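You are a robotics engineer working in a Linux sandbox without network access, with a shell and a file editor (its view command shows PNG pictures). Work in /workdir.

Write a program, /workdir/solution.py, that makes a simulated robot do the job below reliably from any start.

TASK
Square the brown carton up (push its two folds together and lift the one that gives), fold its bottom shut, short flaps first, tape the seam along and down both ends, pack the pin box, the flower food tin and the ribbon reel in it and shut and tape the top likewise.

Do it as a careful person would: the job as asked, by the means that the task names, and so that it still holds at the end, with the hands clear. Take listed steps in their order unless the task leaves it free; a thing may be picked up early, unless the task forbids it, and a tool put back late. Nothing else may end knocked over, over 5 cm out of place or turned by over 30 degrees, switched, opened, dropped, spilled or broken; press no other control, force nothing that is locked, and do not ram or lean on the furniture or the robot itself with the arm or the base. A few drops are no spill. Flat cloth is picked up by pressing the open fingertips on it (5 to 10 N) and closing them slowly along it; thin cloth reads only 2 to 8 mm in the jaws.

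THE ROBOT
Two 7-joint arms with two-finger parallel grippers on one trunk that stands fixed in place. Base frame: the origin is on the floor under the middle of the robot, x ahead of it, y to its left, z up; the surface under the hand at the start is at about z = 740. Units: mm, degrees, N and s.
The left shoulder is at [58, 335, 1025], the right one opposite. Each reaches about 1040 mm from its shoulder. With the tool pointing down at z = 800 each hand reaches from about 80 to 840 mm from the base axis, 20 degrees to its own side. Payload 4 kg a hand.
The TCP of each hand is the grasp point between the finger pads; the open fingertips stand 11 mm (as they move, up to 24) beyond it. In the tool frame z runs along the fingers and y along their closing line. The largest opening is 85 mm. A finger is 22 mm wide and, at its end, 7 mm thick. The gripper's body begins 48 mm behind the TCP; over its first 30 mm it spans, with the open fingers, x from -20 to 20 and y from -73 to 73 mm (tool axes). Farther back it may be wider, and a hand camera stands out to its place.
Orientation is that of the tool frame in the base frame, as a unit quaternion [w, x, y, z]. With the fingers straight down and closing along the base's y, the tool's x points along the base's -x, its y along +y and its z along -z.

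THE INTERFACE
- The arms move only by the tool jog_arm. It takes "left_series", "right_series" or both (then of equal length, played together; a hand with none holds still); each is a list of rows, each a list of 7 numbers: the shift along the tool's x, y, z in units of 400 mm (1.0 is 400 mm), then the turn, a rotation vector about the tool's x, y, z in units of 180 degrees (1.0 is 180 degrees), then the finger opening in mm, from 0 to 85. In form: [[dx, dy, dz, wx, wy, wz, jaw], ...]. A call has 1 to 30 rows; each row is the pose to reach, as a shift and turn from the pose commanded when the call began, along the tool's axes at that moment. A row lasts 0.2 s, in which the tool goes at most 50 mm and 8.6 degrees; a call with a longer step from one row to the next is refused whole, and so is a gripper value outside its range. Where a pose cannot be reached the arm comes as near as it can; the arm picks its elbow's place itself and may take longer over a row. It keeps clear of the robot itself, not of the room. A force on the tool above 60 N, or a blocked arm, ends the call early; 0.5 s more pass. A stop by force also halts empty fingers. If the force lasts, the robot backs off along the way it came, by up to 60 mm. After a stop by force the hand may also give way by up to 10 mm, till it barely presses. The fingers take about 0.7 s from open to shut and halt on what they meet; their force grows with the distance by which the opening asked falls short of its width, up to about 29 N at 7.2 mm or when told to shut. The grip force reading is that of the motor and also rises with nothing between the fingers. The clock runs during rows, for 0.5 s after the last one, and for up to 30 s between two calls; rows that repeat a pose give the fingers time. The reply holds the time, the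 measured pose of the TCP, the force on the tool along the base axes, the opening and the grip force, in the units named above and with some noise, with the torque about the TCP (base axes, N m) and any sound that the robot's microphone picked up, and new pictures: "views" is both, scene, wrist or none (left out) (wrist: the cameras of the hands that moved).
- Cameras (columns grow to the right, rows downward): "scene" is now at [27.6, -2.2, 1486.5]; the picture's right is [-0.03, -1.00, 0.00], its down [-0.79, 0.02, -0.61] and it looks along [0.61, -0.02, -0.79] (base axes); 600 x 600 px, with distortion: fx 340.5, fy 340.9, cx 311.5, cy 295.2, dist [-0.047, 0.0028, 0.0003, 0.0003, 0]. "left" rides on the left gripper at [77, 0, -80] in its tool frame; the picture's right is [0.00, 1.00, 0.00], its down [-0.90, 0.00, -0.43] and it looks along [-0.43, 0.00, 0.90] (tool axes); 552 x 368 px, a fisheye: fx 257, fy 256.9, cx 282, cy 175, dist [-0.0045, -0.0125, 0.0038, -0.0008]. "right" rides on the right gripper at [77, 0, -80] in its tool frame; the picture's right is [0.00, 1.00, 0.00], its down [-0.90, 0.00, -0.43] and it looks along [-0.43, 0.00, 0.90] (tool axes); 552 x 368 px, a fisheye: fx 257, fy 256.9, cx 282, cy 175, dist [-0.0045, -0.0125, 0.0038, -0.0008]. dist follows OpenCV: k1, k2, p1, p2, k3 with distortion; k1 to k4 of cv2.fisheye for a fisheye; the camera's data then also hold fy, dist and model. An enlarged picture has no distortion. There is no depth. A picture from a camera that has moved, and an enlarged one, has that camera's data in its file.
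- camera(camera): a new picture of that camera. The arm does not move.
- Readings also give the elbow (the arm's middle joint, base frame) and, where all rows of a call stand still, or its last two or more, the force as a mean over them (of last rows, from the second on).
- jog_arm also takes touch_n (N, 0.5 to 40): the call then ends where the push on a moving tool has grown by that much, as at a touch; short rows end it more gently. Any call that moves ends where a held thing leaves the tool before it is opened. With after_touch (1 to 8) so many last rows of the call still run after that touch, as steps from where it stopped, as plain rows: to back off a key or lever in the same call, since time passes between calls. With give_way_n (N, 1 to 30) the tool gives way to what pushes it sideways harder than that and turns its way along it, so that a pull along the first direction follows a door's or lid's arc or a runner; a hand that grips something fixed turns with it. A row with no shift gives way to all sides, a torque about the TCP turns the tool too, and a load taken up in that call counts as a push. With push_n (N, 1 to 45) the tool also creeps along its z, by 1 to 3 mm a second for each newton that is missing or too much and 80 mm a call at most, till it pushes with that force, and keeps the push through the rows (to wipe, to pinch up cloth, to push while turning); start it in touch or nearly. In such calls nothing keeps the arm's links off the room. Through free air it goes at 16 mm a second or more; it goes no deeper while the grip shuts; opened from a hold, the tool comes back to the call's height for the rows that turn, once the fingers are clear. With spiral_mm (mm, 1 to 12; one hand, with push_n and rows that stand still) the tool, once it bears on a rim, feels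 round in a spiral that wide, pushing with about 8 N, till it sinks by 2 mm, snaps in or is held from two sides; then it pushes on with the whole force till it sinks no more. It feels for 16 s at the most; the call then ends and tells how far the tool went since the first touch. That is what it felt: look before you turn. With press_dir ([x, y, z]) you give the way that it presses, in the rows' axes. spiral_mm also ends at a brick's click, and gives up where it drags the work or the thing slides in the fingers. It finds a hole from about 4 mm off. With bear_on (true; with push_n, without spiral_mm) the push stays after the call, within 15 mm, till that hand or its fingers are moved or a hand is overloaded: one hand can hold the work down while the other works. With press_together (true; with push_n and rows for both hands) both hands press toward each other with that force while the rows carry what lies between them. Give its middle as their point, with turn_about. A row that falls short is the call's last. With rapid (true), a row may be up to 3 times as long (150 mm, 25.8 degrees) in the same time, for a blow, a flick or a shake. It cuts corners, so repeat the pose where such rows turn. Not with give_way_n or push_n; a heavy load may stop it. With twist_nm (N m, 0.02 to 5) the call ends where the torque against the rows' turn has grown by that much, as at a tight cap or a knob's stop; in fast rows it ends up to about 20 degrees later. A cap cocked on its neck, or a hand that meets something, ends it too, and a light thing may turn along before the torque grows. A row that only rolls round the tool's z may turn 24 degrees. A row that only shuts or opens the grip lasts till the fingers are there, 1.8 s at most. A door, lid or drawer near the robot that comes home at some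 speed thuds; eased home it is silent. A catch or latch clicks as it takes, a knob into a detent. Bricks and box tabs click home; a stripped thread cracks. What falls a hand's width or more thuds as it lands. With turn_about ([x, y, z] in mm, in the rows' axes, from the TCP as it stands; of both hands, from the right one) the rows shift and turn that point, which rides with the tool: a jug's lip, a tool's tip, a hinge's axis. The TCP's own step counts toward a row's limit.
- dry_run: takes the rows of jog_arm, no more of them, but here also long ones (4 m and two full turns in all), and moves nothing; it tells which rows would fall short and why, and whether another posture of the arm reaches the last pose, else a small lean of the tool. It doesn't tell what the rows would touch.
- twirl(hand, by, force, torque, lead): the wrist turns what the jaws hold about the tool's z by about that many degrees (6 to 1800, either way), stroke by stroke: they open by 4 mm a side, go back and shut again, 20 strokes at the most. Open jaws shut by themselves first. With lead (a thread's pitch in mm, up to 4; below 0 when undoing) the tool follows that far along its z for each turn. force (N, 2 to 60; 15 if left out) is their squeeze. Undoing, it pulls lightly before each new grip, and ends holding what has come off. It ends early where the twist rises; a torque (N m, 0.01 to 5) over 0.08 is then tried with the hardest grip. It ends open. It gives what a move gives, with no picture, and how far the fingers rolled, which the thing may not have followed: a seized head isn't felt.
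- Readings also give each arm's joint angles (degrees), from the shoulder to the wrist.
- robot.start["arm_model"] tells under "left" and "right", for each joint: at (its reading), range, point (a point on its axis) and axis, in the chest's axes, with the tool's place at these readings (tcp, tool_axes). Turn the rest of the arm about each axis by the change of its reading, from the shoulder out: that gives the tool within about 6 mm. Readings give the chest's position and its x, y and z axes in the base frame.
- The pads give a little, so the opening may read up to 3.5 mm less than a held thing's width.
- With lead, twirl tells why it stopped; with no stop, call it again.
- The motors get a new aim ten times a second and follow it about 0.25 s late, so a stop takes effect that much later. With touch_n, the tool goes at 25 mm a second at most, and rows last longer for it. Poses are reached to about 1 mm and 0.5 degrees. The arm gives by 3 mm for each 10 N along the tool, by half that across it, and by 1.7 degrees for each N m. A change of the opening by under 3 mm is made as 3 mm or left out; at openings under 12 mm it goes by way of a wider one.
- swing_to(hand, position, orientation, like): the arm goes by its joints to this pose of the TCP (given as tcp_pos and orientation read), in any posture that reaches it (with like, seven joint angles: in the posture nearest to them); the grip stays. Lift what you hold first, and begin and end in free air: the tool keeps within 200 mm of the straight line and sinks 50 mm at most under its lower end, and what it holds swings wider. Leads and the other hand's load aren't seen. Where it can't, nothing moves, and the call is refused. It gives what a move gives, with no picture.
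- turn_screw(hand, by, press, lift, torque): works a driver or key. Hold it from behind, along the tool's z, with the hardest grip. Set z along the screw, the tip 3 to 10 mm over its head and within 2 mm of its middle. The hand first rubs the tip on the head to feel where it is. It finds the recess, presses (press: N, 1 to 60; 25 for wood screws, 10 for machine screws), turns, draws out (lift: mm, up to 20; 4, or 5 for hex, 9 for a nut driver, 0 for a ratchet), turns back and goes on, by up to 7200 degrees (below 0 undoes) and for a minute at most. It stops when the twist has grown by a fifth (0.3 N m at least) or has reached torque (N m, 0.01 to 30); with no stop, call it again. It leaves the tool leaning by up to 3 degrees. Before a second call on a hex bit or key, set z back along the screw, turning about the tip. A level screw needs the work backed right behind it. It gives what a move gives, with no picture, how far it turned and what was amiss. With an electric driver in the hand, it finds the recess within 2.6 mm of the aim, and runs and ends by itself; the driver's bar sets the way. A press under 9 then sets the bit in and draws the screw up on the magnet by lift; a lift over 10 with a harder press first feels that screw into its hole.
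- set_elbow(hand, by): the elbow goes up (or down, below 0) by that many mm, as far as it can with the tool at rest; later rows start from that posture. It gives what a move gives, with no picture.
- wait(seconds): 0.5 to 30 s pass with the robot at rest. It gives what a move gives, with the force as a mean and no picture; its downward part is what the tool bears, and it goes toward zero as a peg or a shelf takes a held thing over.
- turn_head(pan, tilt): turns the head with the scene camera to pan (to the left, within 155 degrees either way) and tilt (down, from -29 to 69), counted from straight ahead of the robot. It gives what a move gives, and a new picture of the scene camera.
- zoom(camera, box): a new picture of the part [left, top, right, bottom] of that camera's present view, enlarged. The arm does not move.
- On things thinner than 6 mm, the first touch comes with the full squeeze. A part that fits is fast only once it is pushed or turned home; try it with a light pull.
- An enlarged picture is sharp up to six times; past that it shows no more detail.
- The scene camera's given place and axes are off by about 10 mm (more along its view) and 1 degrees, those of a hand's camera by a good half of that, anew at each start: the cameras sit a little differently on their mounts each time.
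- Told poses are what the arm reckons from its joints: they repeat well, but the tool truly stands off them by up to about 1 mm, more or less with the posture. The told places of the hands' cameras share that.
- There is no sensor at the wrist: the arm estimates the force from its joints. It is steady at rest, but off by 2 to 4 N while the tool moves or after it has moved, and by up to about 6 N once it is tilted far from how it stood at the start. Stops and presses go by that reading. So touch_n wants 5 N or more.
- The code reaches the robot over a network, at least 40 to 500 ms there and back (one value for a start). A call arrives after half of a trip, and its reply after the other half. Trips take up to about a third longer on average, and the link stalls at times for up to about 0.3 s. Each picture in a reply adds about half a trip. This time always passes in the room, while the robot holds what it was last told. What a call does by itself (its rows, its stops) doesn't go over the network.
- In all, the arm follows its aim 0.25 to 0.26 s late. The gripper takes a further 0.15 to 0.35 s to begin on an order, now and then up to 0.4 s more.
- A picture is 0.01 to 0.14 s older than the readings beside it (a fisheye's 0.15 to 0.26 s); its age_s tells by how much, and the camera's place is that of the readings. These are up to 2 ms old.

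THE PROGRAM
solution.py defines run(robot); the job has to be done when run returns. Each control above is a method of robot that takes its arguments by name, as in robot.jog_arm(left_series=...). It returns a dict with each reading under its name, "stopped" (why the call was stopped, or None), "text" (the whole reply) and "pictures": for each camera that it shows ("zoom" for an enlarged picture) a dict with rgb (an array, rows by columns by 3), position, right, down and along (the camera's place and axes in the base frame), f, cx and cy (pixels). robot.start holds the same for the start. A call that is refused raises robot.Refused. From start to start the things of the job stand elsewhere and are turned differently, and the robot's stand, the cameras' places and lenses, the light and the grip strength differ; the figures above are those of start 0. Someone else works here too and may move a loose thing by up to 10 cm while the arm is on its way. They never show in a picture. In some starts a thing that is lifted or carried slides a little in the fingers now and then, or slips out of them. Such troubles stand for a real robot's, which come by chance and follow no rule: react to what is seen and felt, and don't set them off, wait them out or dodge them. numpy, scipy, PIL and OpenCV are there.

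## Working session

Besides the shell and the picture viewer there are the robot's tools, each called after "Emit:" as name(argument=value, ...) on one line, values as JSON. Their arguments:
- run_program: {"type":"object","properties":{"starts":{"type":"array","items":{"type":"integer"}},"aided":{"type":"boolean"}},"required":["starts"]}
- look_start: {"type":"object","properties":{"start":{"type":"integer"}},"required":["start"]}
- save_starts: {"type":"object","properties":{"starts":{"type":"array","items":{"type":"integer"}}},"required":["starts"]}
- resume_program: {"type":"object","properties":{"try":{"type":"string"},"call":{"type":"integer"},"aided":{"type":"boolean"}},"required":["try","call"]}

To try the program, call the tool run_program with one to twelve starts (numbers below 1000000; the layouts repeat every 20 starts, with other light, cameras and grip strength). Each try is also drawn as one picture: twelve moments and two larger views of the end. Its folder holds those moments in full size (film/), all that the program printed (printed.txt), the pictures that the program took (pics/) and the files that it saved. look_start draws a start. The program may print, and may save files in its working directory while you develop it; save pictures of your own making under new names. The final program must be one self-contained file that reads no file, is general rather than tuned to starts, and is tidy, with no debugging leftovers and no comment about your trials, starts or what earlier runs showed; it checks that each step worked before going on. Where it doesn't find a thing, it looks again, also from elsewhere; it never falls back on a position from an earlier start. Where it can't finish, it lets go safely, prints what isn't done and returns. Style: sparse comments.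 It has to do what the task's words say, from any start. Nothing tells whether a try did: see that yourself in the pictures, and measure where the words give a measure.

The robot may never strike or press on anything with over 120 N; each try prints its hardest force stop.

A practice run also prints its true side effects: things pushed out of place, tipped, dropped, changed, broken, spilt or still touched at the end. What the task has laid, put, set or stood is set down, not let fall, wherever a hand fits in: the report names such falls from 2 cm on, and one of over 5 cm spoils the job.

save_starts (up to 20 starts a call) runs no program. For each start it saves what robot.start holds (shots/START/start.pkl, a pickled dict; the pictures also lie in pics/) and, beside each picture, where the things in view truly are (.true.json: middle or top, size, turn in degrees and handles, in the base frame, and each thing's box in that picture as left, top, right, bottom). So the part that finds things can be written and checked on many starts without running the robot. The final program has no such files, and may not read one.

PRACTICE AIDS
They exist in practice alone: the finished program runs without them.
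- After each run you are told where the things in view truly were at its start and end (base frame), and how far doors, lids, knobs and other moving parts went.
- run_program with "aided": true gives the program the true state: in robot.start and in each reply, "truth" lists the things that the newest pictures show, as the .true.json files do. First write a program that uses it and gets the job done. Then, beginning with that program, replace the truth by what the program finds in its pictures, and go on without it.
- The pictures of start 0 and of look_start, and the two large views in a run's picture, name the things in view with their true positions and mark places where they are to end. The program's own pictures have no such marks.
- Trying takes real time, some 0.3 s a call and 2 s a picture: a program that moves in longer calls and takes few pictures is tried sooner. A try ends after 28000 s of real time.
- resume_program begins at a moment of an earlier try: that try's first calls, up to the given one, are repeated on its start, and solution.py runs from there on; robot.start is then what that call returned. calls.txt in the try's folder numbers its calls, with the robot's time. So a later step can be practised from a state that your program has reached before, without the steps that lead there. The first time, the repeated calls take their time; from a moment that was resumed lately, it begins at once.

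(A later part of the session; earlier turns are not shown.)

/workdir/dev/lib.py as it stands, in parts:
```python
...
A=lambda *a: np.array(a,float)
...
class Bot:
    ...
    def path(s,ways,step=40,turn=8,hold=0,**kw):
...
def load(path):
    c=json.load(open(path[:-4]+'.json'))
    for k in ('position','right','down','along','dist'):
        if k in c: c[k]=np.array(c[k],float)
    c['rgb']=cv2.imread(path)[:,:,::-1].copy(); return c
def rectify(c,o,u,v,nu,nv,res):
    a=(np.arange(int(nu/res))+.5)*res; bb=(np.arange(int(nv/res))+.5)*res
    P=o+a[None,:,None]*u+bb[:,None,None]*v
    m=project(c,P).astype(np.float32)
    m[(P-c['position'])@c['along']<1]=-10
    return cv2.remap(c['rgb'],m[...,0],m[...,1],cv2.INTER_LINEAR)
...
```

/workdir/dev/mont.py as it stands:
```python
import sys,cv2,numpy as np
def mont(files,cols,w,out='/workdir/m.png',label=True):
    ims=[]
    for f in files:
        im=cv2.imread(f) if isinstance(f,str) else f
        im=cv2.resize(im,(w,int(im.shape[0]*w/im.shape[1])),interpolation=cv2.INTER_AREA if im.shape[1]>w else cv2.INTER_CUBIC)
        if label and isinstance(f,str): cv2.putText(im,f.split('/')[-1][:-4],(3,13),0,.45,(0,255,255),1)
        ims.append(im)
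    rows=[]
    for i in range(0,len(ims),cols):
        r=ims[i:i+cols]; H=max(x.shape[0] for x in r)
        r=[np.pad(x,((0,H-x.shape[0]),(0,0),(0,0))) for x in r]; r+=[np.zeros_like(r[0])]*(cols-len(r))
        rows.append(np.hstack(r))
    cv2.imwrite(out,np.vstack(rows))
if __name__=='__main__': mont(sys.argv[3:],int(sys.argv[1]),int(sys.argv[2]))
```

Emit:
resume_program(try="030_start2", call=116, aided=true)

```text
start 2: the program ran to its end; ended at 298 s after 31 calls; force stops 0; side effects: tape gun is still touched; picture: runs/033_start2/film.png
truly, at the start (base frame, mm): brown carton middle [565.0, -100.0, 742.0], turned -99.0 degrees; pin box middle [639.0, 122.0, 754.0], turned 135.0 degrees; brown carton inside top [521.0, -94.0, 813.0], turned -99.0 degrees; flower food tin middle [490.0, 107.0, 760.0], turned -126.0 degrees; ribbon reel middle [401.0, 127.0, 755.0], turned 130.0 degrees; brown carton left bottom flap middle [488.0, -58.0, 748.0], turned to 0.0 degrees (shut 90.0, open 0.0); brown carton back bottom flap middle [459.0, -226.0, 751.0], turned to 0.0 degrees (shut 90.0, open 0.0); brown carton back wall middle [544.0, -239.0, 751.0], turned to 178.0 degrees (shut 90.0, open 0.0); brown carton left wall middle [570.0, -70.0, 748.0], turned to 2.0 degrees (shut 90.0, open 0.0); brown carton front bottom flap middle [480.0, -87.0, 742.0], turned to 0.0 degrees (shut 90.0, open 0.0); brown carton back top flap middle [630.0, -251.0, 751.0], turned to 0.0 degrees (shut 90.0, open 0.0); brown carton left top flap middle [651.0, -83.0, 748.0], turned to 0.0 degrees (shut 90.0, open 0.0); red tape gun middle [536.0, -480.0, 769.0], turned 8.0 degrees; brown carton front top flap middle [650.0, -113.0, 742.0], turned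 to 0.0 degrees (shut 90.0, open 0.0); carton leaflet middle [836.0, -218.0, 873.0], turned -86.0 degrees
truly, at the end (base frame, mm): brown carton middle [497.0, -184.0, 861.0], turned 10.0 degrees; pin box middle [639.0, 122.0, 754.0], turned 135.0 degrees; brown carton inside top [485.0, -113.0, 906.0], turned 10.0 degrees; flower food tin middle [490.0, 107.0, 760.0], turned -126.0 degrees; ribbon reel middle [401.0, 127.0, 755.0], turned 130.0 degrees; red tape gun middle [305.0, -294.0, 1073.0], turned 9.0 degrees; brown carton back bottom flap middle [481.0, -77.0, 912.0], turned to 90.3 degrees (shut 90.0, open 0.0); brown carton back wall middle [475.0, -42.0, 861.0], turned to 90.9 degrees (shut 90.0, open 0.0); brown carton right bottom flap middle [552.0, -102.0, 908.0], turned to 90.0 degrees (shut 90.0, open 0.0); brown carton left bottom flap middle [421.0, -125.0, 908.0], turned to 90.0 degrees (shut 90.0, open 0.0); brown carton front bottom flap middle [491.0, -149.0, 912.0], turned to 90.2 degrees (shut 90.0, open 0.0); brown carton right wall middle [587.0, -96.0, 861.0], turned to 89.1 degrees (shut 90.0, open 0.0); brown carton back top flap middle [475.0, -42.0, 775.0], turned to 0.3 degrees (shut 90.0, open 0.0); brown carton left wall middle [386.0, -130.0, 861.0], turned to 89.1 degrees (shut 90.0, open 0.0); brown carton left top flap middle [386.0, -130.0, 779.0], turned to 0.0 degrees (shut 90.0, open 0.0); brown carton front top flap middle [497.0, -184.0, 775.0], turned to 0.9 degrees (shut 90.0, open 0.0)
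truly, parts that move: brown carton left bottom flap turns from 90 (shut) to 0 (open) degrees: 0 at the start, 0 to 90 on the way, 90 at the end; brown carton back bottom flap turns from 90 (shut) to 0 (open) degrees: 0 at the start, 0 to 90.3 on the way, 90.3 at the end; brown carton back wall turns from 90 (shut) to 0 (open) degrees: 178 at the start, 90.9 to 178 on the way, 90.9 at the end; brown carton left wall turns from 90 (shut) to 0 (open) degrees: 2 at the start, 2 to 89.1 on the way, 89.1 at the end; brown carton front bottom flap turns from 90 (shut) to 0 (open) degrees: 0 at the start, 0 to 90.3 on the way, 90.2 at the end; brown carton back top flap turns from 90 (shut) to 0 (open) degrees: 0 at the start, -0.3 to 0.3 on the way, 0.3 at the end; brown carton left top flap turns from 90 (shut) to 0 (open) degrees: 0 at the start, 0 to 0 on the way, 0 at the end; brown carton front top flap turns from 90 (shut) to 0 (open) degrees: 0 at the start, 0 to 1.5 on the way, 0.9 at the end
6 w0.5 z10.5 al-25.5 F s-0.6 w0.6 z4.6 M-0.02 jaw22.1 L[ 0.  -0.9  0. ]
  ! heard: rip, rip
 (50, 9, -35) roller x47.5 w-0.6 z10.8 al-35.8 F s1.1 w-0.3 z5.1 M-0.08 jaw22.1 L[ 0.2 -0.7  0. ]
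  ! heard: rip, rip
 (90, 9, -45) roller x88.9 w-0.1 z10.1 al-45.4 F s0.8 w0.5 z7.5 M0.51 jaw22.1 L[ 0.2 -0.7  0. ]
   tau -13.9 [ 46.  -17.5 -13.4] 9.0 90 [333.0, -138.0, 1060.0] [[255.0, -150.0, 1113.0]]
      lw=89 lbf=90 rbf=90 fbf=90 bbf=90 ltf=0 ftf=0 btf=0 O[ 485 -113  861] u[99 16  0] h[   0    0 -100]
[262] hold | l [ 514 -101  936] F[ 1.   0.5 12.6] w56
 (103, 9, -52) roller x106.9 w0.1 z5.3 al-50.8 F s2.0 w-0.4 z1.3 M-0.53 jaw22.1 L[ 1.2  0.2 12.5]
 (109, 6, -56) roller x111.4 w-0.5 z2.6 al-54.9 F s0.6 w0.1 z2.4 M-0.31 jaw22.1 L[ 1.1  0.3 12.6]
 (111.5, 0, -58) roller x113.5 w-0.7 z-2.2 al-57.2 F s4.0 w0.2 z2.5 M-0.41 jaw22.1 L[ 1.2  0.2 12.5]
 (111.5, -10, -58) roller x113.6 w-0.9 z-12.9 al-57.0 F s4.0 w0.4 z1.7 M-0.61 jaw22.1 L[ 1.2  0.2 12.5]
 (111.5, -20, -58) roller x113.5 w-1.1 z-22.5 al-57.2 F s2.6 w-0.3 z1.8 M-0.55 jaw22.1 L[ 1.2  0.2 12.5]
 (111.5, -30, -58) roller x113.5 w-0.7 z-32.7 al-57.1 F s3.7 w0.6 z2.3 M-0.60 jaw22.1 L[ 1.2  0.2 12.5]
   tau -13.6 [ 45.2 -16.7 -13. ] 9.0 90 [282.0, -146.0, 1001.0] [[196.0, -160.0, 1038.0]]
 (111.5, -30, -66) roller x113.2 w0.7 z-33.2 al-64.9 F s2.0 w-0.8 z1.9 M-0.49 jaw22.1 L[ 1.3  0.2 12.5]
 (111.5, -40, -66) roller x113.2 w-0.6 z-42.7 al-65.2 F s3.5 w-0.4 z2.3 M-0.41 jaw22.1 L[ 1.4  0.1 12.4]
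  ! heard: rip
 (111.5, -40, -74) roller x113.3 w-0.1 z-42.7 al-73.3 F s5.2 w1.1 z2.6 M-0.56 jaw22.1 L[ 1.3  0.  12.5]
 (111.5, -50, -74) roller x113.4 w-0.0 z-52.6 al-73.3 F s4.1 w0.9 z3.1 M-0.45 jaw22.1 L[ 1.4  0.  12.4]
 (109, -50, -74) roller x112.6 w-0.1 z-53.4 al-72.9 F s7.5 w1.2 z3.0 M-0.77 jaw22.1 L[ 2.3 -0.3 12.4]
 (109, -60, -74) roller x112.2 w-0.7 z-63.4 al-72.9 F s8.2 w1.1 z2.5 M-0.84 jaw22.1 L[ 2.5 -0.4 12.3]
   tau -13.3 [ 45.7 -16.3 -12.6] 9.0 90 [255.0, -149.0, 940.0] [[162.0, -164.0, 952.0]]
 (130, -60, -70) roller x128.7 w-0.6 z-59.7 al-70.3 F s0.5 w0.7 z0.4 M-0.35 jaw22.1 L[ 2.3 -0.4 12.4]
 (160, -10, -58) roller x159.4 w-1.8 z-10.2 al-58.2 F s1.4 w0.5 z-0.7 M-0.32 jaw22.1 L[ 2.2 -0.1 12.4]
  ! heard: snap
 (180, 30, -50) roller x179.1 w-1.1 z30.0 al-50.5 F s1.6 w0.6 z0.4 M-0.29 jaw22.1 L[ 2.1  0.  12.4]
[298] off | l [488  67 987] F[ 2.3 -1.5  0. ] w55 | r [ 258 -300 1091] F[-1.2  1.6 -1.7] w22
      lw=89 lbf=90 rbf=90 fbf=90 bbf=90 ltf=0 ftf=0 btf=0 O[ 485 -114  861] u[99 17  0] h[   0    0 -100]
```

```bash
cd /workdir; cat runs/033_start2/printed.txt | head -12; python dev/mont.py 2 700 $(ls runs/033_start2/pics/*zoom.png | tail -2)
```

```text
state /workdir/runs/030_start2/state_236.0.pkl
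[ 485.6 -113.4  861. ] [-1.  -0.2  0. ] [183.2  32.2 -46.2] -13.48219506330911
 (-52, 9, -20) roller x-52.0 w0.3 z10.0 al-19.8 F s0.7 w-0.5 z4.9 M0.13 jaw22.1 L[ 1.4  0.  11.3]
  ! stopped in row 3 (left hand): the held thing left the tool; the commanded pose is now the measured one
[243] off | l [429  49 986] F[ 0.3 -1.2  0.6] w55
 (-48, 9, -20) roller x-48.6 w0.0 z10.5 al-20.2 F s1.9 w-0.0 z4.3 M-0.01 jaw22.1 L[ 0.  -0.9  0. ]
  ! heard: rip, rip
 (0, 9, -25) roller x-1.6 w0.5 z10.5 al-25.5 F s-0.6 w0.6 z4.6 M-0.02 jaw22.1 L[ 0.  -0.9  0. ]
  ! heard: rip, rip
 (50, 9, -35) roller x47.5 w-0.6 z10.8 al-35.8 F s1.1 w-0.3 z5.1 M-0.08 jaw22.1 L[ 0.2 -0.7  0. ]
  ! heard: rip, rip
 (90, 9, -45) roller x88.9 w-0.1 z10.1 al-45.4 F s0.8 w0.5 z7.5 M0.51 jaw22.1 L[ 0.2 -0.7  0. ]
```

View /workdir/m.png

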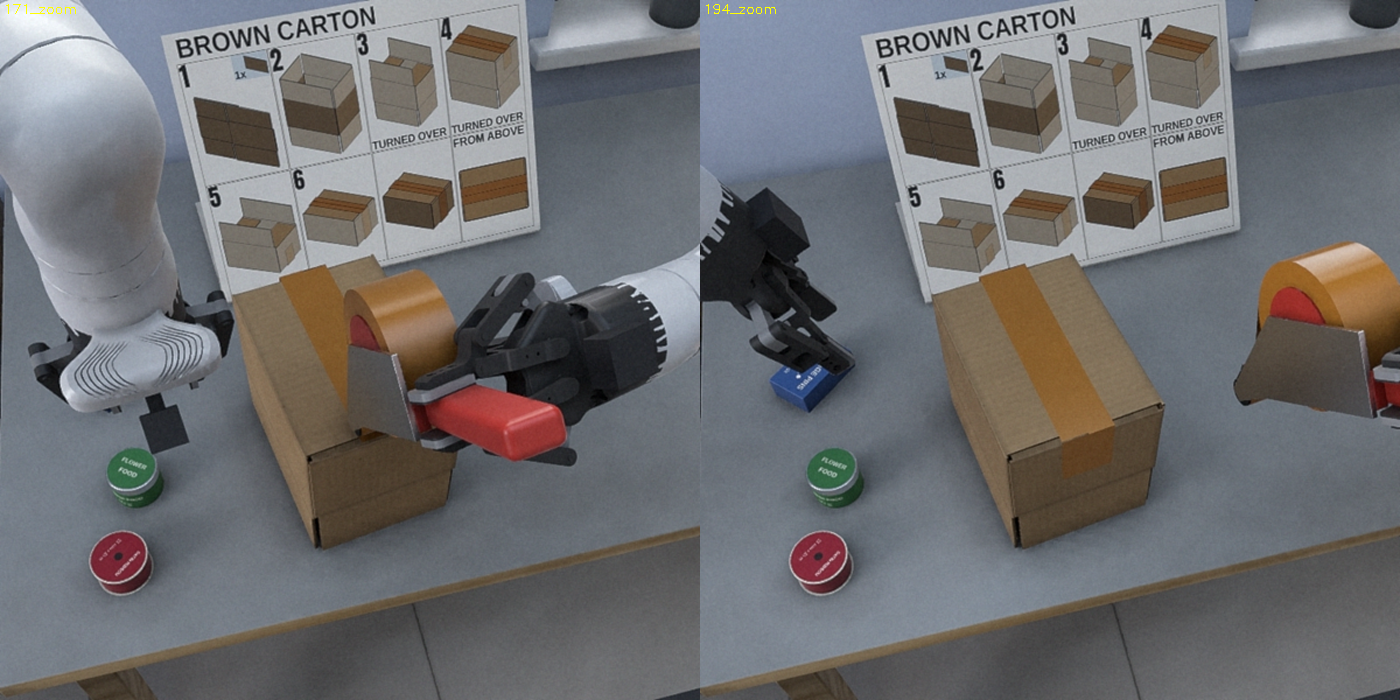

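```bash
cd /workdir; for r in 010 011 013 014 015 016 017; do echo "=== $r"; cat runs/${r}_start2/solution.py; grep -v '^  *!' runs/${r}_start2/printed.txt | cut -c1-170 | head -24; done
```

```text
=== 010
import sys,time; sys.path.insert(0,'/workdir/dev')
from lib import *
def run(robot):
    b=Bot(robot); t0=time.time()
    u=rot(Z,-99)@X; C=A(565,-100,740); h=np.cross(Z,u)
    def camz(hand,P,half):
        R=b.ori(hand); Rc=R@CAM_R
        c=dict(position=b.pos(hand)+R@CAM_P,right=Rc[:,0],down=Rc[:,1],along=Rc[:,2],f=257,cx=282,cy=175,model='fisheye',dist=[0,0,0,0])
        x,y=project(c,P); x=np.clip(x,half,552-half); y=np.clip(y,half,368-half); b.zoom(hand,[x-half,y-half,x+half,y+half])
    def lean(s,a): return frame(-Z*np.cos(np.radians(a))+s*u*np.sin(np.radians(a)),x=-s*u)
    b.path({'left':[(C-u*125+Z*45-h*50,lean(1,25),85)],'right':[(C+u*265+Z*35-h*50,lean(-1,25),85)]},hold=3)
    camz('left',C-u*100-h*50+Z*4,32); camz('right',C+u*240-h*50+Z*8,32)
    b.path({'left':[(C-u*125+Z*200,lean(1,0),85)],'right':[(C+u*240+Z*200,lean(-1,0),85)]})
    b.path({'right':[(C+u*200+Z*200-h*100,down(-50)),(C+u*70+Z*50-h*150,frame(-Z+h*.45,x=-h))]},hold=3); b.show(); print(extra(b.r))
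    camz('right',C+u*70-h*120+Z*6,80)
    b.path({'right':[(C+u*200+Z*50-h*150,)]},hold=3)
    camz('right',C+u*220-h*120+Z*6,50)
[21]  | r [ 405 -146  791] F[ 0.8 -1.2  1.1] w85

=== 011
import sys,time; sys.path.insert(0,'/workdir/dev')
from lib import *
def run(robot):
    b=Bot(robot); t0=time.time()
    u=rot(Z,-99)@X; C=A(565,-100,740); h=np.cross(Z,u)
    W=70; e=ext(W)
    def lean(s,a): return frame(-Z*np.cos(np.radians(a))+s*u*np.sin(np.radians(a)),x=-s*u)
    def tcp(c,R): return c-R@A(-11,0,e)
    def corner(hand): return b.pos(hand)+b.ori(hand)@A(-11,0,e)
    def rep(tag):
        cl,cr=corner('left')-C,corner('right')-C
        gap=np.linalg.norm(cr-cl)
        print(f"{tag} gap {gap:.1f} z {cl[2]:.1f} {cr[2]:.1f} F {b.force('left')} {b.force('right')}",b.r['stopped'] or '')
        return gap
    for la,zl,ra,zr,d in ((8,3.3,15,8,22),(5,2.2,12,5.5,22),(12,4.8,15,9.3,22)):
        RL=lean(1,la); RR=lean(-1,ra)
        L=C-u*100+Z*zl; Rr=C+u*240+Z*zr
        b.path({'left':[(tcp(L-u*7+Z*15,RL),RL,W),(tcp(L-u*6,RL),)],'right':[(tcp(Rr+u*7+Z*15,RR),RR,W),(tcp(Rr+u*6,RR),)]},hold=2)
        b.path({'left':[(tcp(L+u*d,RL),)],'right':[(tcp(Rr-u*d,RR),)]},hold=2,step=5); g0=rep('push')
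        for z in (3,6,12,20):
            b.path({'left':[(b.p['left'],)],'right':[(tcp(Rr-u*d+Z*z,RR),)]},hold=2,step=2); g=rep(f'z{z}')
        snap(b,C+u*70+Z*40)
        if b.truth['left wall']['now']>3: return
        b.path({'right':[(tcp(Rr-u*d,RR),)]},step=8)
        b.path({'left':[(tcp(L-u*7,RL),)],'right':[(tcp(Rr+u*7,RR),)]},step=10)
push gap 338.0 z 3.9 8.3 F [ 1.5 27.4  3.5] [ -6.7 -28.2   1.5] 
z3 gap 337.7 z 3.9 10.9 F [ 1.9 27.4  3.8] [ -5.9 -27.1   0.4] 
z6 gap 338.1 z 3.8 14.3 F [ 1.7 27.5  3.6] [ -6.2 -26.9   0.9] 
z12 gap 338.9 z 3.8 20.5 F [ 2.5 27.9  2.8] [ -7.  -26.9   2. ] 
z20 gap 336.9 z 3.8 29.1 F [ 2.5 27.9  2.8] [ -6.2 -24.2   3.2] 
      bw=169 lw=10 lbf=0 rbf=0 fbf=0 bbf=0 ltf=0 ftf=0 btf=0 bro:[569.0, -99.0, 742.0] y-98.0 t0 ins:[525.0, -93.0, 813.0] y-98.0 tNone
=== 013
import sys,time; sys.path.insert(0,'/workdir/dev')
from lib import *
def run(robot):
    b=Bot(robot); t0=time.time()
    u=rot(Z,-99)@X; C=A(565,-100,740); h=np.cross(Z,u)
    W=70; e=ext(W)
    def lean(s,a): return frame(-Z*np.cos(np.radians(a))+s*u*np.sin(np.radians(a)),x=-s*u)
    def tcp(c,R): return c-R@A(-11,0,e)
    RL=lean(1,8); RR=lean(-1,15); L=C-u*100+Z*3.3; Rr=C+u*240+Z*8
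    b.p={'left':tcp(L+u*22,RL),'right':tcp(Rr-u*22+Z*20,RR)}; b.R={'left':RL,'right':RR}; b.jaw={'left':W,'right':W}
    def pose(a):
        d=np.interp(a,[10,20,30,45,90],[22,13,9,6,4])
        t=np.radians(a); la=np.interp(a,[25,75],[8,33]); RL=lean(1,la)
        zl=22*np.sin(np.radians(la))+.7
        return (tcp(C-u*(100-d+np.interp(a,[10,60,90,110],[0,2,4,9]))+Z*zl,RL),RL),(tcp(C+u*(100+140*np.cos(t)+4*np.sin(t)-d)+Z*(3.5+140*np.sin(t)-np.interp(a,[30,75],[0,12])),RR),RR)
    def go(l):
        w=[pose(a) for a in l]
        b.path({'left':[x[0] for x in w],'right':[x[1] for x in w]},hold=2,step=8,turn=3); b.show(str(l[-1]))
    P=C+u*30+Z*70
    go([15,20,25,30]); snap(b,P)
    go([40,50,60]); snap(b,P)
    go([70,80,90]); snap(b,P)
    b.path({'right':[(pose(a)[1][0]+u*12,) for a in (80,70,60,50)]},step=15,hold=2); snap(b,P,tag='rel')
    a0=b.truth['left wall']['now']; c=b.truth['brown carton']; C=A(*c['centre'][:2],740)
    R=lean(-1,0)
    def top(a,dz): t=np.radians(a); return C+u*(100+140*np.cos(t)-25)+Z*(7.7+140*np.sin(t)+e+dz)
    b.path({'right':[(b.p['right']+u*20,),(top(a0,25)+u*70,R),(top(a0,10),)]})
    b.move('right',top(a0,-1.5),step=4,hold=2); b.show('press')
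    b.path({'right':[(top(a,-1.5),) for a in np.arange(a0,88,3)]},hold=2); b.show('88'); snap(b,P)
    b.move('left',b.p['left']-u*110+Z*100,lean(1,20))
    for am in (110,120):
        b.path({'right':[(top(a,-1.5),) for a in np.arange(88,am+1,2)]},hold=2); b.show(str(am)); snap(b,P)
        b.path({'right':[(top(a,-1.5),) for a in np.arange(am,87,-2)]},hold=2); b.show('back')
        b.move('right',top(88,15),hold=2); snap(b,P,tag='rel')
        a0=b.truth['left wall']['now']
        if am==110:
            b.path({'right':[(top(a0,10),),(top(a0,-1.5),)]+[(top(a,-1.5),) for a in np.arange(a0,88,3)]},step=8)
[25] 30 | l [584  12 758] F[ 3.5  9.6 -0.3] w71 | r [ 530 -332  828] F[ -2.6 -10.3   2.9] w71
      rw=31 bw=148 lw=31 lbf=0 rbf=0 fbf=0 bbf=0 ltf=0 rtf=0 ftf=0 btf=0 bro:[567.0, -101.0, 742.0] y-98.0 t0 ins:[523.0, -95.0, 814.0] y-98.0 tNone
[29] 60 | l [585  17 760] F[ 2.1  3.8 -2.3] w71 | r [ 537 -285  874] F[-3.8 -7.3  8.9] w72
      rw=60 bw=120 lw=60 lbf=0 rbf=0 fbf=0 bbf=0 ltf=0 rtf=0 ftf=0 btf=0 bro:[567.0, -100.0, 745.0] y-98.0 t2 ins:[522.0, -96.0, 817.0] y-98.0 tNone
[32] 90 | l [584  19 760] F[ 3.1  1.9 -3.1] w71 | r [ 548 -213  896] F[-3.7 -4.6 19.2] w72
      rw=93 bw=87 lw=93 lbf=0 rbf=0 fbf=0 bbf=0 ltf=0 rtf=0 ftf=0 btf=0 bro:[567.0, -100.0, 747.0] y-98.0 t3 ins:[522.0, -97.0, 819.0] y-98.0 tNone
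    rel  rw=56 bw=123 lw=56 lbf=0 rbf=0 fbf=0 bbf=0 ltf=0 rtf=0 ftf=0 btf=0 bro:[566.0, -100.0, 747.0] y-99.0 t3 ins:[521.0, -97.0, 819.0] y-99.0 tNone
[39] press | r [ 542 -250  880] F[-0.3 -1.   2.3] w70
[43] 88 | r [ 553 -183  902] F[-0.1 -2.1  0.3] w70
      rw=38 bw=141 lw=38 lbf=0 rbf=0 fbf=0 bbf=0 ltf=0 rtf=0 ftf=0 btf=0 bro:[565.0, -101.0, 742.0] y-99.0 t0 ins:[521.0, -94.0, 813.0] y-99.0 tNone
[48] 110 | r [ 561 -127  894] F[-0.5 -0.9  0.9] w70
      rw=38 bw=141 lw=38 lbf=0 rbf=0 fbf=0 bbf=0 ltf=0 rtf=0 ftf=0 btf=0 bro:[565.0, -101.0, 742.0] y-99.0 t0 ins:[521.0, -94.0, 813.0] y-99.0 tNone
[52] back | r [ 553 -179  902] F[-0.2  0.1  1.4] w70
    rel  rw=38 bw=141 lw=38 lbf=0 rbf=0 fbf=0 bbf=0 ltf=0 rtf=0 ftf=0 btf=0 bro:[565.0, -101.0, 742.0] y-99.0 t0 ins:[521.0, -94.0, 813.0] y-99.0 tNone
[67] 120 | r [ 565 -105  883] F[ 1.2 -1.6  0.5] w70
      rw=37 bw=142 lw=37 lbf=0 rbf=0 fbf=0 bbf=0 ltf=0 rtf=0 ftf=0 btf=0 bro:[565.0, -101.0, 742.0] y-99.0 t0 ins:[521.0, -94.0, 813.0] y-99.0 tNone
[72] back | r [ 553 -179  903] F[ 0.3 -0.6  0.3] w70
    rel  rw=37 bw=142 lw=37 lbf=0 rbf=0 fbf=0 bbf=0 ltf=0 rtf=0 ftf=0 btf=0 bro:[565.0, -101.0, 742.0] y-99.0 t0 ins:[521.0, -94.0, 813.0] y-99.0 tNone
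=== 014
import sys,time; sys.path.insert(0,'/workdir/dev')
from lib import *
def run(robot):
    b=Bot(robot); t0=time.time()
    u=rot(Z,-99)@X; C=A(565,-101,740); h=np.cross(Z,u)
    def lean(s,a): return frame(-Z*np.cos(np.radians(a))+s*u*np.sin(np.radians(a)),x=-s*u)
    def vee(a,back=0,dz=0):
        t=np.radians(a); r=35
        F=C+u*(100+140*np.cos(t))+Z*(3.8+140*np.sin(t)+dz)
        z=-(u*np.cos(t/2)+Z*np.sin(t/2))
        w=2*(r*np.sin(t/2)+3.9*np.cos(t/2))
        tip=F+z*(r*np.cos(t/2)-3.9*np.sin(t/2)-back)
        return tip-z*ext(w),frame(z,x=h),w
    P=C+u*0+Z*70
    b.path({'right':[(C+u*300+Z*230,),(C+u*300+Z*230,frame(-Z,x=h)),vee(38,50)]}); b.show(); snap(b,P)
    b.path({'right':[vee(38,0)]},step=8); b.show()
    def arc(a0,a1,back=-1.5):
        b.path({'right':[vee(a,back) for a in np.linspace(a0,a1,int(abs(a1-a0)/4)+2)]},hold=2); b.show(str(a1))
    arc(38,90); snap(b,P); b.take(robot.wait(seconds=20)); b.show()
    arc(90,30,0); b.path({'right':[vee(30,30)]}); snap(b,P,tag='rel')
    a0=b.truth['left wall']['now']
    b.path({'right':[vee(a0,30),vee(a0,0)]},step=10)
    arc(a0,90)
    b.move('left',b.p['left']-u*130+Z*180,lean(1,20))
    arc(90,125,-2); snap(b,P); arc(125,55,-1); b.path({'right':[vee(55,30)]}); snap(b,P,tag='rel')
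state /workdir/runs/013_start2/state_37.5.pkl
[44]  | r [ 527 -348  845] F[-0.6 -0.4  1.9] w30
      rw=38 bw=141 lw=38 lbf=0 rbf=0 fbf=0 bbf=0 ltf=0 rtf=0 ftf=0 bro:[565.0, -101.0, 742.0] y-99.0 t0 ins:[521.0, -94.0, 813.0] y-99.0 tNone
[46]  | r [ 533 -301  828] F[-2.6 -1.1  1.6] w30
[51] 90 | r [ 550 -198  884] F[-2.4 -4.   6.8] w49
      rw=89 bw=90 lw=89 lbf=0 rbf=0 fbf=0 bbf=0 ltf=0 rtf=0 ftf=0 btf=0 bro:[566.0, -102.0, 742.0] y-99.0 t0 ins:[522.0, -95.0, 813.0] y-99.0 tNone
[72]  | r [ 550 -198  882] F[-1.9 -3.   2.4] w56
[77] 30 | r [ 532 -312  812] F[-1.9 -0.5  2.3] w26
    rel  rw=30 bw=149 lw=30 lbf=0 rbf=0 fbf=0 bbf=0 ltf=0 rtf=0 ftf=0 bro:[566.0, -98.0, 742.0] y-99.0 t0 ins:[522.0, -91.0, 813.0] y-99.0 tNone
[85] 90 | r [ 549 -198  882] F[-1.1 -0.8  1.5] w56
[91] 125 | r [ 562 -122  862] F[-0.1 -3.4  2.4] w67
      rw=55 bw=124 lw=55 lbf=0 rbf=0 fbf=0 bbf=0 ltf=0 rtf=0 ftf=0 btf=0 bro:[586.0, 23.0, 742.0] y-99.0 t0 ins:[541.0, 30.0, 813.0] y-99.0 tNone
[97] 55 | r [ 538 -273  855] F[-1.5  0.2  1.8] w38
    rel  rw=43 bw=137 lw=43 lbf=0 rbf=0 fbf=0 bbf=0 ltf=0 rtf=0 btf=0 bro:[585.0, 23.0, 742.0] y-99.0 t0 ins:[541.0, 30.0, 813.0] y-99.0 tNone
=== 015
import sys,time; sys.path.insert(0,'/workdir/dev')
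from lib import *
def run(robot):
    b=Bot(robot); t0=time.time()
    u=rot(Z,-99)@X; C=A(566,-102,740); h=np.cross(Z,u)
    def lean(s,a): return frame(-Z*np.cos(np.radians(a))+s*u*np.sin(np.radians(a)),x=-s*u)
    def vee(a,back=0,dz=0):
        t=np.radians(a); r=35
        F=C+u*(100+140*np.cos(t))+Z*(3.8+140*np.sin(t)+dz)
        z=-(u*np.cos(t/2)+Z*np.sin(t/2))
        w=2*(r*np.sin(t/2)+3.9*np.cos(t/2))
        tip=F+z*(r*np.cos(t/2)-3.9*np.sin(t/2)-back)
        return tip-z*ext(w),frame(z,x=h),w
    P=C+u*0+Z*70
    def arc(a0,a1,dz):
        b.path({'right':[vee(a,0,dz) for a in np.linspace(a0,a1,int(abs(a1-a0)/3)+2)]},hold=3); b.show(str(a1))
    for dz in (-4,-6,-8):
        b.path({'right':[vee(90,0,dz)]},hold=3); b.show(dz)
        if b.force('right')[2]>10: break
    b.move('left',b.p['left']-u*130+Z*180,lean(1,20))
    arc(90,105,dz); snap(b,P); arc(105,125,dz+2); snap(b,P)
    for a in (110,100,90,80):
        arc(a+10,a,3); snap(b,P)
    b.path({'right':[vee(80,30)]},step=3); snap(b,P,tag='rel')
state /workdir/runs/014_start2/state_51.2.pkl
[53] -4 | r [ 550 -200  881] F[-2.6 -1.9  5.7] w56
[55] -6 | r [ 550 -201  880] F[-1.9 -1.7  2.7] w57 STOP stopped in row 3 (right hand): the held thing left the tool
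[56] -8 | r [ 551 -199  880] F[-3.9 -3.2 13.1] w58
[62] 105 | r [ 557 -162  879] F[-1.1  1.7 13.4] w56
      rw=107 bw=72 lw=107 lbf=0 rbf=0 fbf=0 bbf=0 ltf=0 rtf=0 ftf=0 btf=0 bro:[567.0, -101.0, 742.0] y-99.0 t0
[66] 125 | r [ 563 -122  858] F[0.1 0.4 3.8] w66
      rw=127 bw=52 lw=127 lbf=0 rbf=0 fbf=0 bbf=0 ltf=0 rtf=0 ftf=0 btf=0 bro:[567.0, -101.0, 742.0] y-99.0 t0
[69] 110 | r [ 558 -154  880] F[-0.5  0.7  2.4] w62
      rw=103 bw=77 lw=103 lbf=0 rbf=0 fbf=0 bbf=0 ltf=0 rtf=0 ftf=0 btf=0 bro:[568.0, -91.0, 742.0] y-99.0 t0 ins:[524.0, -84.0, 813.0] y-99.0 tNone
[72] 100 | r [ 555 -176  884] F[-0.9  1.   0.6] w59
      rw=90 bw=89 lw=90 lbf=0 rbf=0 fbf=0 bbf=0 ltf=0 rtf=0 ftf=0 btf=0 bro:[569.0, -85.0, 742.0] y-99.0 t0 ins:[525.0, -79.0, 813.0] y-99.0 tNone
[75] 90 | r [ 551 -198  885] F[-0.9  0.3 -0.2] w56
      rw=79 bw=100 lw=79 lbf=0 rbf=0 fbf=0 bbf=0 ltf=0 rtf=0 ftf=0 btf=0 bro:[569.0, -83.0, 742.0] y-99.0 t0 ins:[525.0, -76.0, 813.0] y-99.0 tNone
[78] 80 | r [ 547 -221  882] F[-0.8  0.5  0.4] w53
      rw=73 bw=106 lw=73 lbf=0 rbf=0 fbf=0 bbf=0 ltf=0 rtf=0 ftf=0 btf=0 bro:[569.0, -83.0, 742.0] y-99.0 t0 ins:[525.0, -76.0, 813.0] y-99.0 tNone
    rel  rw=73 bw=106 lw=73 lbf=0 rbf=0 fbf=0 bbf=0 ltf=0 rtf=0 ftf=0 btf=0 bro:[569.0, -83.0, 742.0] y-99.0 t0 ins:[525.0, -76.0, 813.0] y-99.0 tNone
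=== 016
import sys,time; sys.path.insert(0,'/workdir/dev')
from lib import *
def run(robot):
    b=Bot(robot); t0=time.time()
    u=rot(Z,-99)@X; C=A(567,-101,740); h=np.cross(Z,u)
    def vee(a,back=0,dz=0):
        t=np.radians(a); r=35
        F=C+u*(100+140*np.cos(t))+Z*(3.8+140*np.sin(t)+dz)
        z=-(u*np.cos(t/2)+Z*np.sin(t/2))
        w=2*(r*np.sin(t/2)+3.9*np.cos(t/2))
        tip=F+z*(r*np.cos(t/2)-3.9*np.sin(t/2)-back)
        return tip-z*ext(w),frame(z,x=h),w
    P=C+u*0+Z*70
    def arc(a0,a1,dz):
        b.path({'right':[vee(a,0,dz) for a in np.linspace(a0,a1,int(abs(a1-a0)/3)+2)]},hold=3); b.show(str(a1))
    arc(125,140,-6); snap(b,P); print(b.truth['left wall']['now'])
    arc(140,110,-6); arc(110,90,-6); snap(b,P)
    b.path({'right':[vee(90,25)]},step=4); snap(b,P,tag='rel'); print(b.truth['left wall']['now'])
    b.path({'right':[vee(90,150)]})
    b.take(robot.wait(seconds=10)); snap(b,P,tag='rel'); print(b.truth['left wall']['now'])
    for k,v in b.truth.items():
        if 'pivot' in v: d=np.array(v['pivot'])-A(*b.truth['brown carton']['centre'][:2],740); c=np.array(v['centre'])-A(*b.truth['brown carton']['centre'][:2],740); print(k,A(d@u,d@h,d[2]),A(c@u,c@h,c[2]))
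state /workdir/runs/015_start2/state_66.3.pkl
[70] 140 | r [570 -99 847] F[-4.7 -5.5 21.3] w72
      rw=135 bw=45 lw=135 lbf=0 rbf=0 fbf=0 bbf=0 ltf=0 rtf=0 ftf=0 btf=0 bro:[570.0, -99.0, 742.0] y-99.0 t0 ins:[526.0, -92.0, 813.0] y-99.0 tNone
135.0
[72] 110 | r [ 565 -113  850] F[-0.1 -0.9  0.9] w66 STOP stopped in row 5 (right hand): the held thing left the tool
[75] 90 | r [ 552 -198  880] F[0.3 0.2 5.4] w56
      rw=93 bw=86 lw=93 lbf=0 rbf=0 fbf=0 bbf=0 ltf=0 rtf=0 ftf=0 btf=0 bro:[567.0, -107.0, 742.0] y-98.0 t0 ins:[523.0, -101.0, 813.0] y-98.0 tNone
    rel  rw=89 bw=90 lw=89 lbf=0 rbf=0 fbf=0 bbf=0 ltf=0 rtf=0 ftf=0 btf=0 bro:[567.0, -107.0, 742.0] y-98.0 t0 ins:[523.0, -101.0, 813.0] y-98.0 tNone
89.1
    rel  rw=89 bw=90 lw=89 lbf=0 rbf=0 fbf=0 bbf=0 ltf=0 rtf=0 btf=0 bro:[567.0, -107.0, 742.0] y-98.0 t0 ins:[523.0, -101.0, 813.0] y-98.0 tNone
89.1
right wall [100.1   0.7   3. ] [103.1   1.1  74. ]
left wall [-97.   -1.2 144. ] [-100.    -1.7   74. ]
right bottom flap [103.4 -45.4  73. ] [104.1 -81.7  73. ]
left bottom flap [-99.7 -48.2  74. ] [-99.2 -83.5  74. ]
left top flap [-101.4   45.7   74. ] [-100.9   81.2   74. ]
right top flap [102.8  47.7  73. ] [102.3  83.   73. ]
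back wall [102.1   1.  143. ] [  2.    0.3 145. ]
back bottom flap [  3.  -51.2 145. ] [  3.6 -86.5 145. ]
back top flap [  2.1  50.9 145. ] [  1.5  86.3 145. ]
front bottom flap [  0.9 -50.5   2. ] [  1.6 -86.8   2. ]
=== 017
import sys,time; sys.path.insert(0,'/workdir/dev')
from lib import *
SIDE={'left':-1,'right':1}
def run(robot):
    b=Bot(robot)
    O,R0=snap2(b,A(567,-107,810)); u,h,d=R0.T
    W=60; B=40
    e=d*cos(55)-h*sin(55)
    loc={k:R0.T@frame(-s*u*cos(B)-e*sin(B),x=e) for k,s in SIDE.items()}
    g=A(0,0,25)
    def hands(G,R,gap):
        return {k:(G+R[:,0]*s*(103.7+gap)-R@loc[k]@A(11,0,ext(W)),R@loc[k],W) for k,s in SIDE.items()}
    def go(l,**kw): b.path({k:[w[k] for w in l] for k in SIDE},**kw)
    G=O+R0@g
    b.path({k:[(A(b.p[k][0],b.p[k][1],1000),down(-s*180)),(A(500,G[1]-s*250,1000),down(-s*90))] for k,s in SIDE.items()},turn=8); b.show()
    print(b.joints('left'),b.joints('right'))
    go([hands(G+Z*80,R0,50),hands(G,R0,25)]); b.show()
    go([hands(G,R0,-4.5)],step=6,hold=2); b.show(); snap2(b,O)
    Rf=frame(Z,x=-Y); Gm=A(520,-130,740+175)
    go([hands(G+Z*40,R0,-4.5)],step=15); b.show();  snap2(b,O)
    go([hands(Gm,rot(-Y,-a)@Rf,-4.5) for a in (0,30,60,90)],step=20,turn=6); b.show(); snap2(b,Gm,130)
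    R1=rot(-Y,-90)@Rf
    go([hands(A(520,-130,740+122+10),R1,-4.5)],step=15); go([hands(A(520,-130,740+122),R1,-4.5)],step=4,hold=2); b.show(); snap2(b,A(500,-130,860),130)
    print(b.joints('left'),b.joints('right'))
    go([hands(A(520,-130,740+122),R1,10)],step=4); go([hands(A(520,-130,740+122),R1,60)]); b.show(); snap2(b,A(500,-130,860),130)
      lw=89 lbf=0 rbf=0 fbf=0 bbf=0 ltf=0 rtf=0 ftf=0 btf=0 O[ 567 -107  814] u[-14 -99   0] h[ 99 -14   0]
[98]  | l [ 500  144 1002] F[0.4 0.1 1. ] w70 | r [ 500 -357 1000] F[-0.5 -1.9  1.5] w55
[  5.5  27.6 -27.2  81.9  12.8  73.5  56.2] [-30.5  25.5 -40.2  89.   17.3  71.9  77.4]
[102]  | l [585  43 841] F[ 2.9 -3.5 -2.6] w59 | r [ 543 -255  840] F[-3.   0.   1.6] w61
[104]  | l [582  17 842] F[ 3.4  3.7 -1.7] w60 | r [ 548 -230  840] F[-2.7 -5.9  2.1] w61
      lw=90 lbf=0 rbf=0 fbf=0 bbf=0 ltf=0 rtf=0 ftf=0 btf=0 O[ 568 -107  814] u[-15 -99   0] h[ 99 -15   0]
[106]  | l [582  18 881] F[ 2.6  3.3 -3.8] w60 | r [ 547 -229  880] F[-2.8 -7.3  0.3] w61
      lw=89 lbf=0 rbf=0 fbf=0 bbf=0 ltf=0 rtf=0 ftf=0 btf=0 O[ 568 -107  852] u[-15 -99   0] h[ 99 -15   0]
[111]  | l [523  -5 919] F[ 0.7  3.7 -3. ] w60 | r [ 523 -255  918] F[ 0.  -6.5  0.5] w60
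      lw=88 lbf=0 rbf=0 fbf=0 bbf=0 ltf=0 rtf=0 ftf=0 btf=0 O[ 495 -128  915] u[   2 -100   -1] h[   1    1 -100]
[114]  | l [523  -5 866] F[ 0.   5.6 -1.8] w60 | r [ 524 -255  865] F[ 1.9 -8.5  4.8] w60
      lw=88 lbf=0 rbf=0 fbf=0 bbf=0 ltf=0 rtf=0 ftf=0 btf=0 O[ 495 -128  862] u[   2 -100    0] h[   0    0 -100]
[-10.   66.1 -41.2  74.3 -21.9  62.6  72.1] [-35.9  68.6 -45.   70.7  -7.6  82.8  78.4]
[117]  | l [522  56 867] F[ 0.4 -3.3 -3.5] w59 | r [ 522 -315  865] F[-0.6  0.2  2.4] w59
      lw=88 lbf=0 rbf=0 fbf=0 bbf=0 ltf=0 rtf=0 btf=0 O[ 494 -128  861] u[   2 -100    0] h[   0    0 -100]
```

```bash
cd /workdir; cat dev/topall.py; python - <<'E'
import sys; sys.path.insert(0,'dev')
from lib import *
ims=[]
for i in range(20):
    c=load(f'shots/{i}/pics/000_scene.png')
    im=rectify(c,A(1000,450,740),-Y,-X,1150,780,3.0)[:,:,::-1].copy()
    cv2.putText(im,str(i),(3,15),0,.6,(0,255,255),2); ims.append(im)
cv2.imwrite('m.png',np.vstack([np.hstack(ims[r*4:r*4+4]) for r in range(5)]))
E
```

```text
import sys; sys.path.insert(0,'dev')
from lib import *
from mont import mont
ims=[]
for s in range(20):
    c=load(f'shots/{s}/pics/000_scene.png')
    im=gridded(c,A(0,0,740),-Y,-X,-700,750,-1000,-200,3.0,100)
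    cv2.putText(im,str(s),(200,260),0,.8,(0,255,255),2)
    ims.append(im)
mont(ims[:12],3,480,'/workdir/m.png'); mont(ims[12:],3,480,'/workdir/m2.png')
for s in range(20):
    d=json.load(open(f'shots/{s}/pics/000_scene.true.json'))['things']; t={o['name']:o for o in d}
    print(s,*[f"{k[-6:]} {t[k]['centre'][0]:.0f},{t[k]['centre'][1]:.0f} y{t[k]['yaw']:.0f} |" for k in ('brown carton','pin box','flower food tin','ribbon reel','red tape gun','carton leaflet') if k in t])
```

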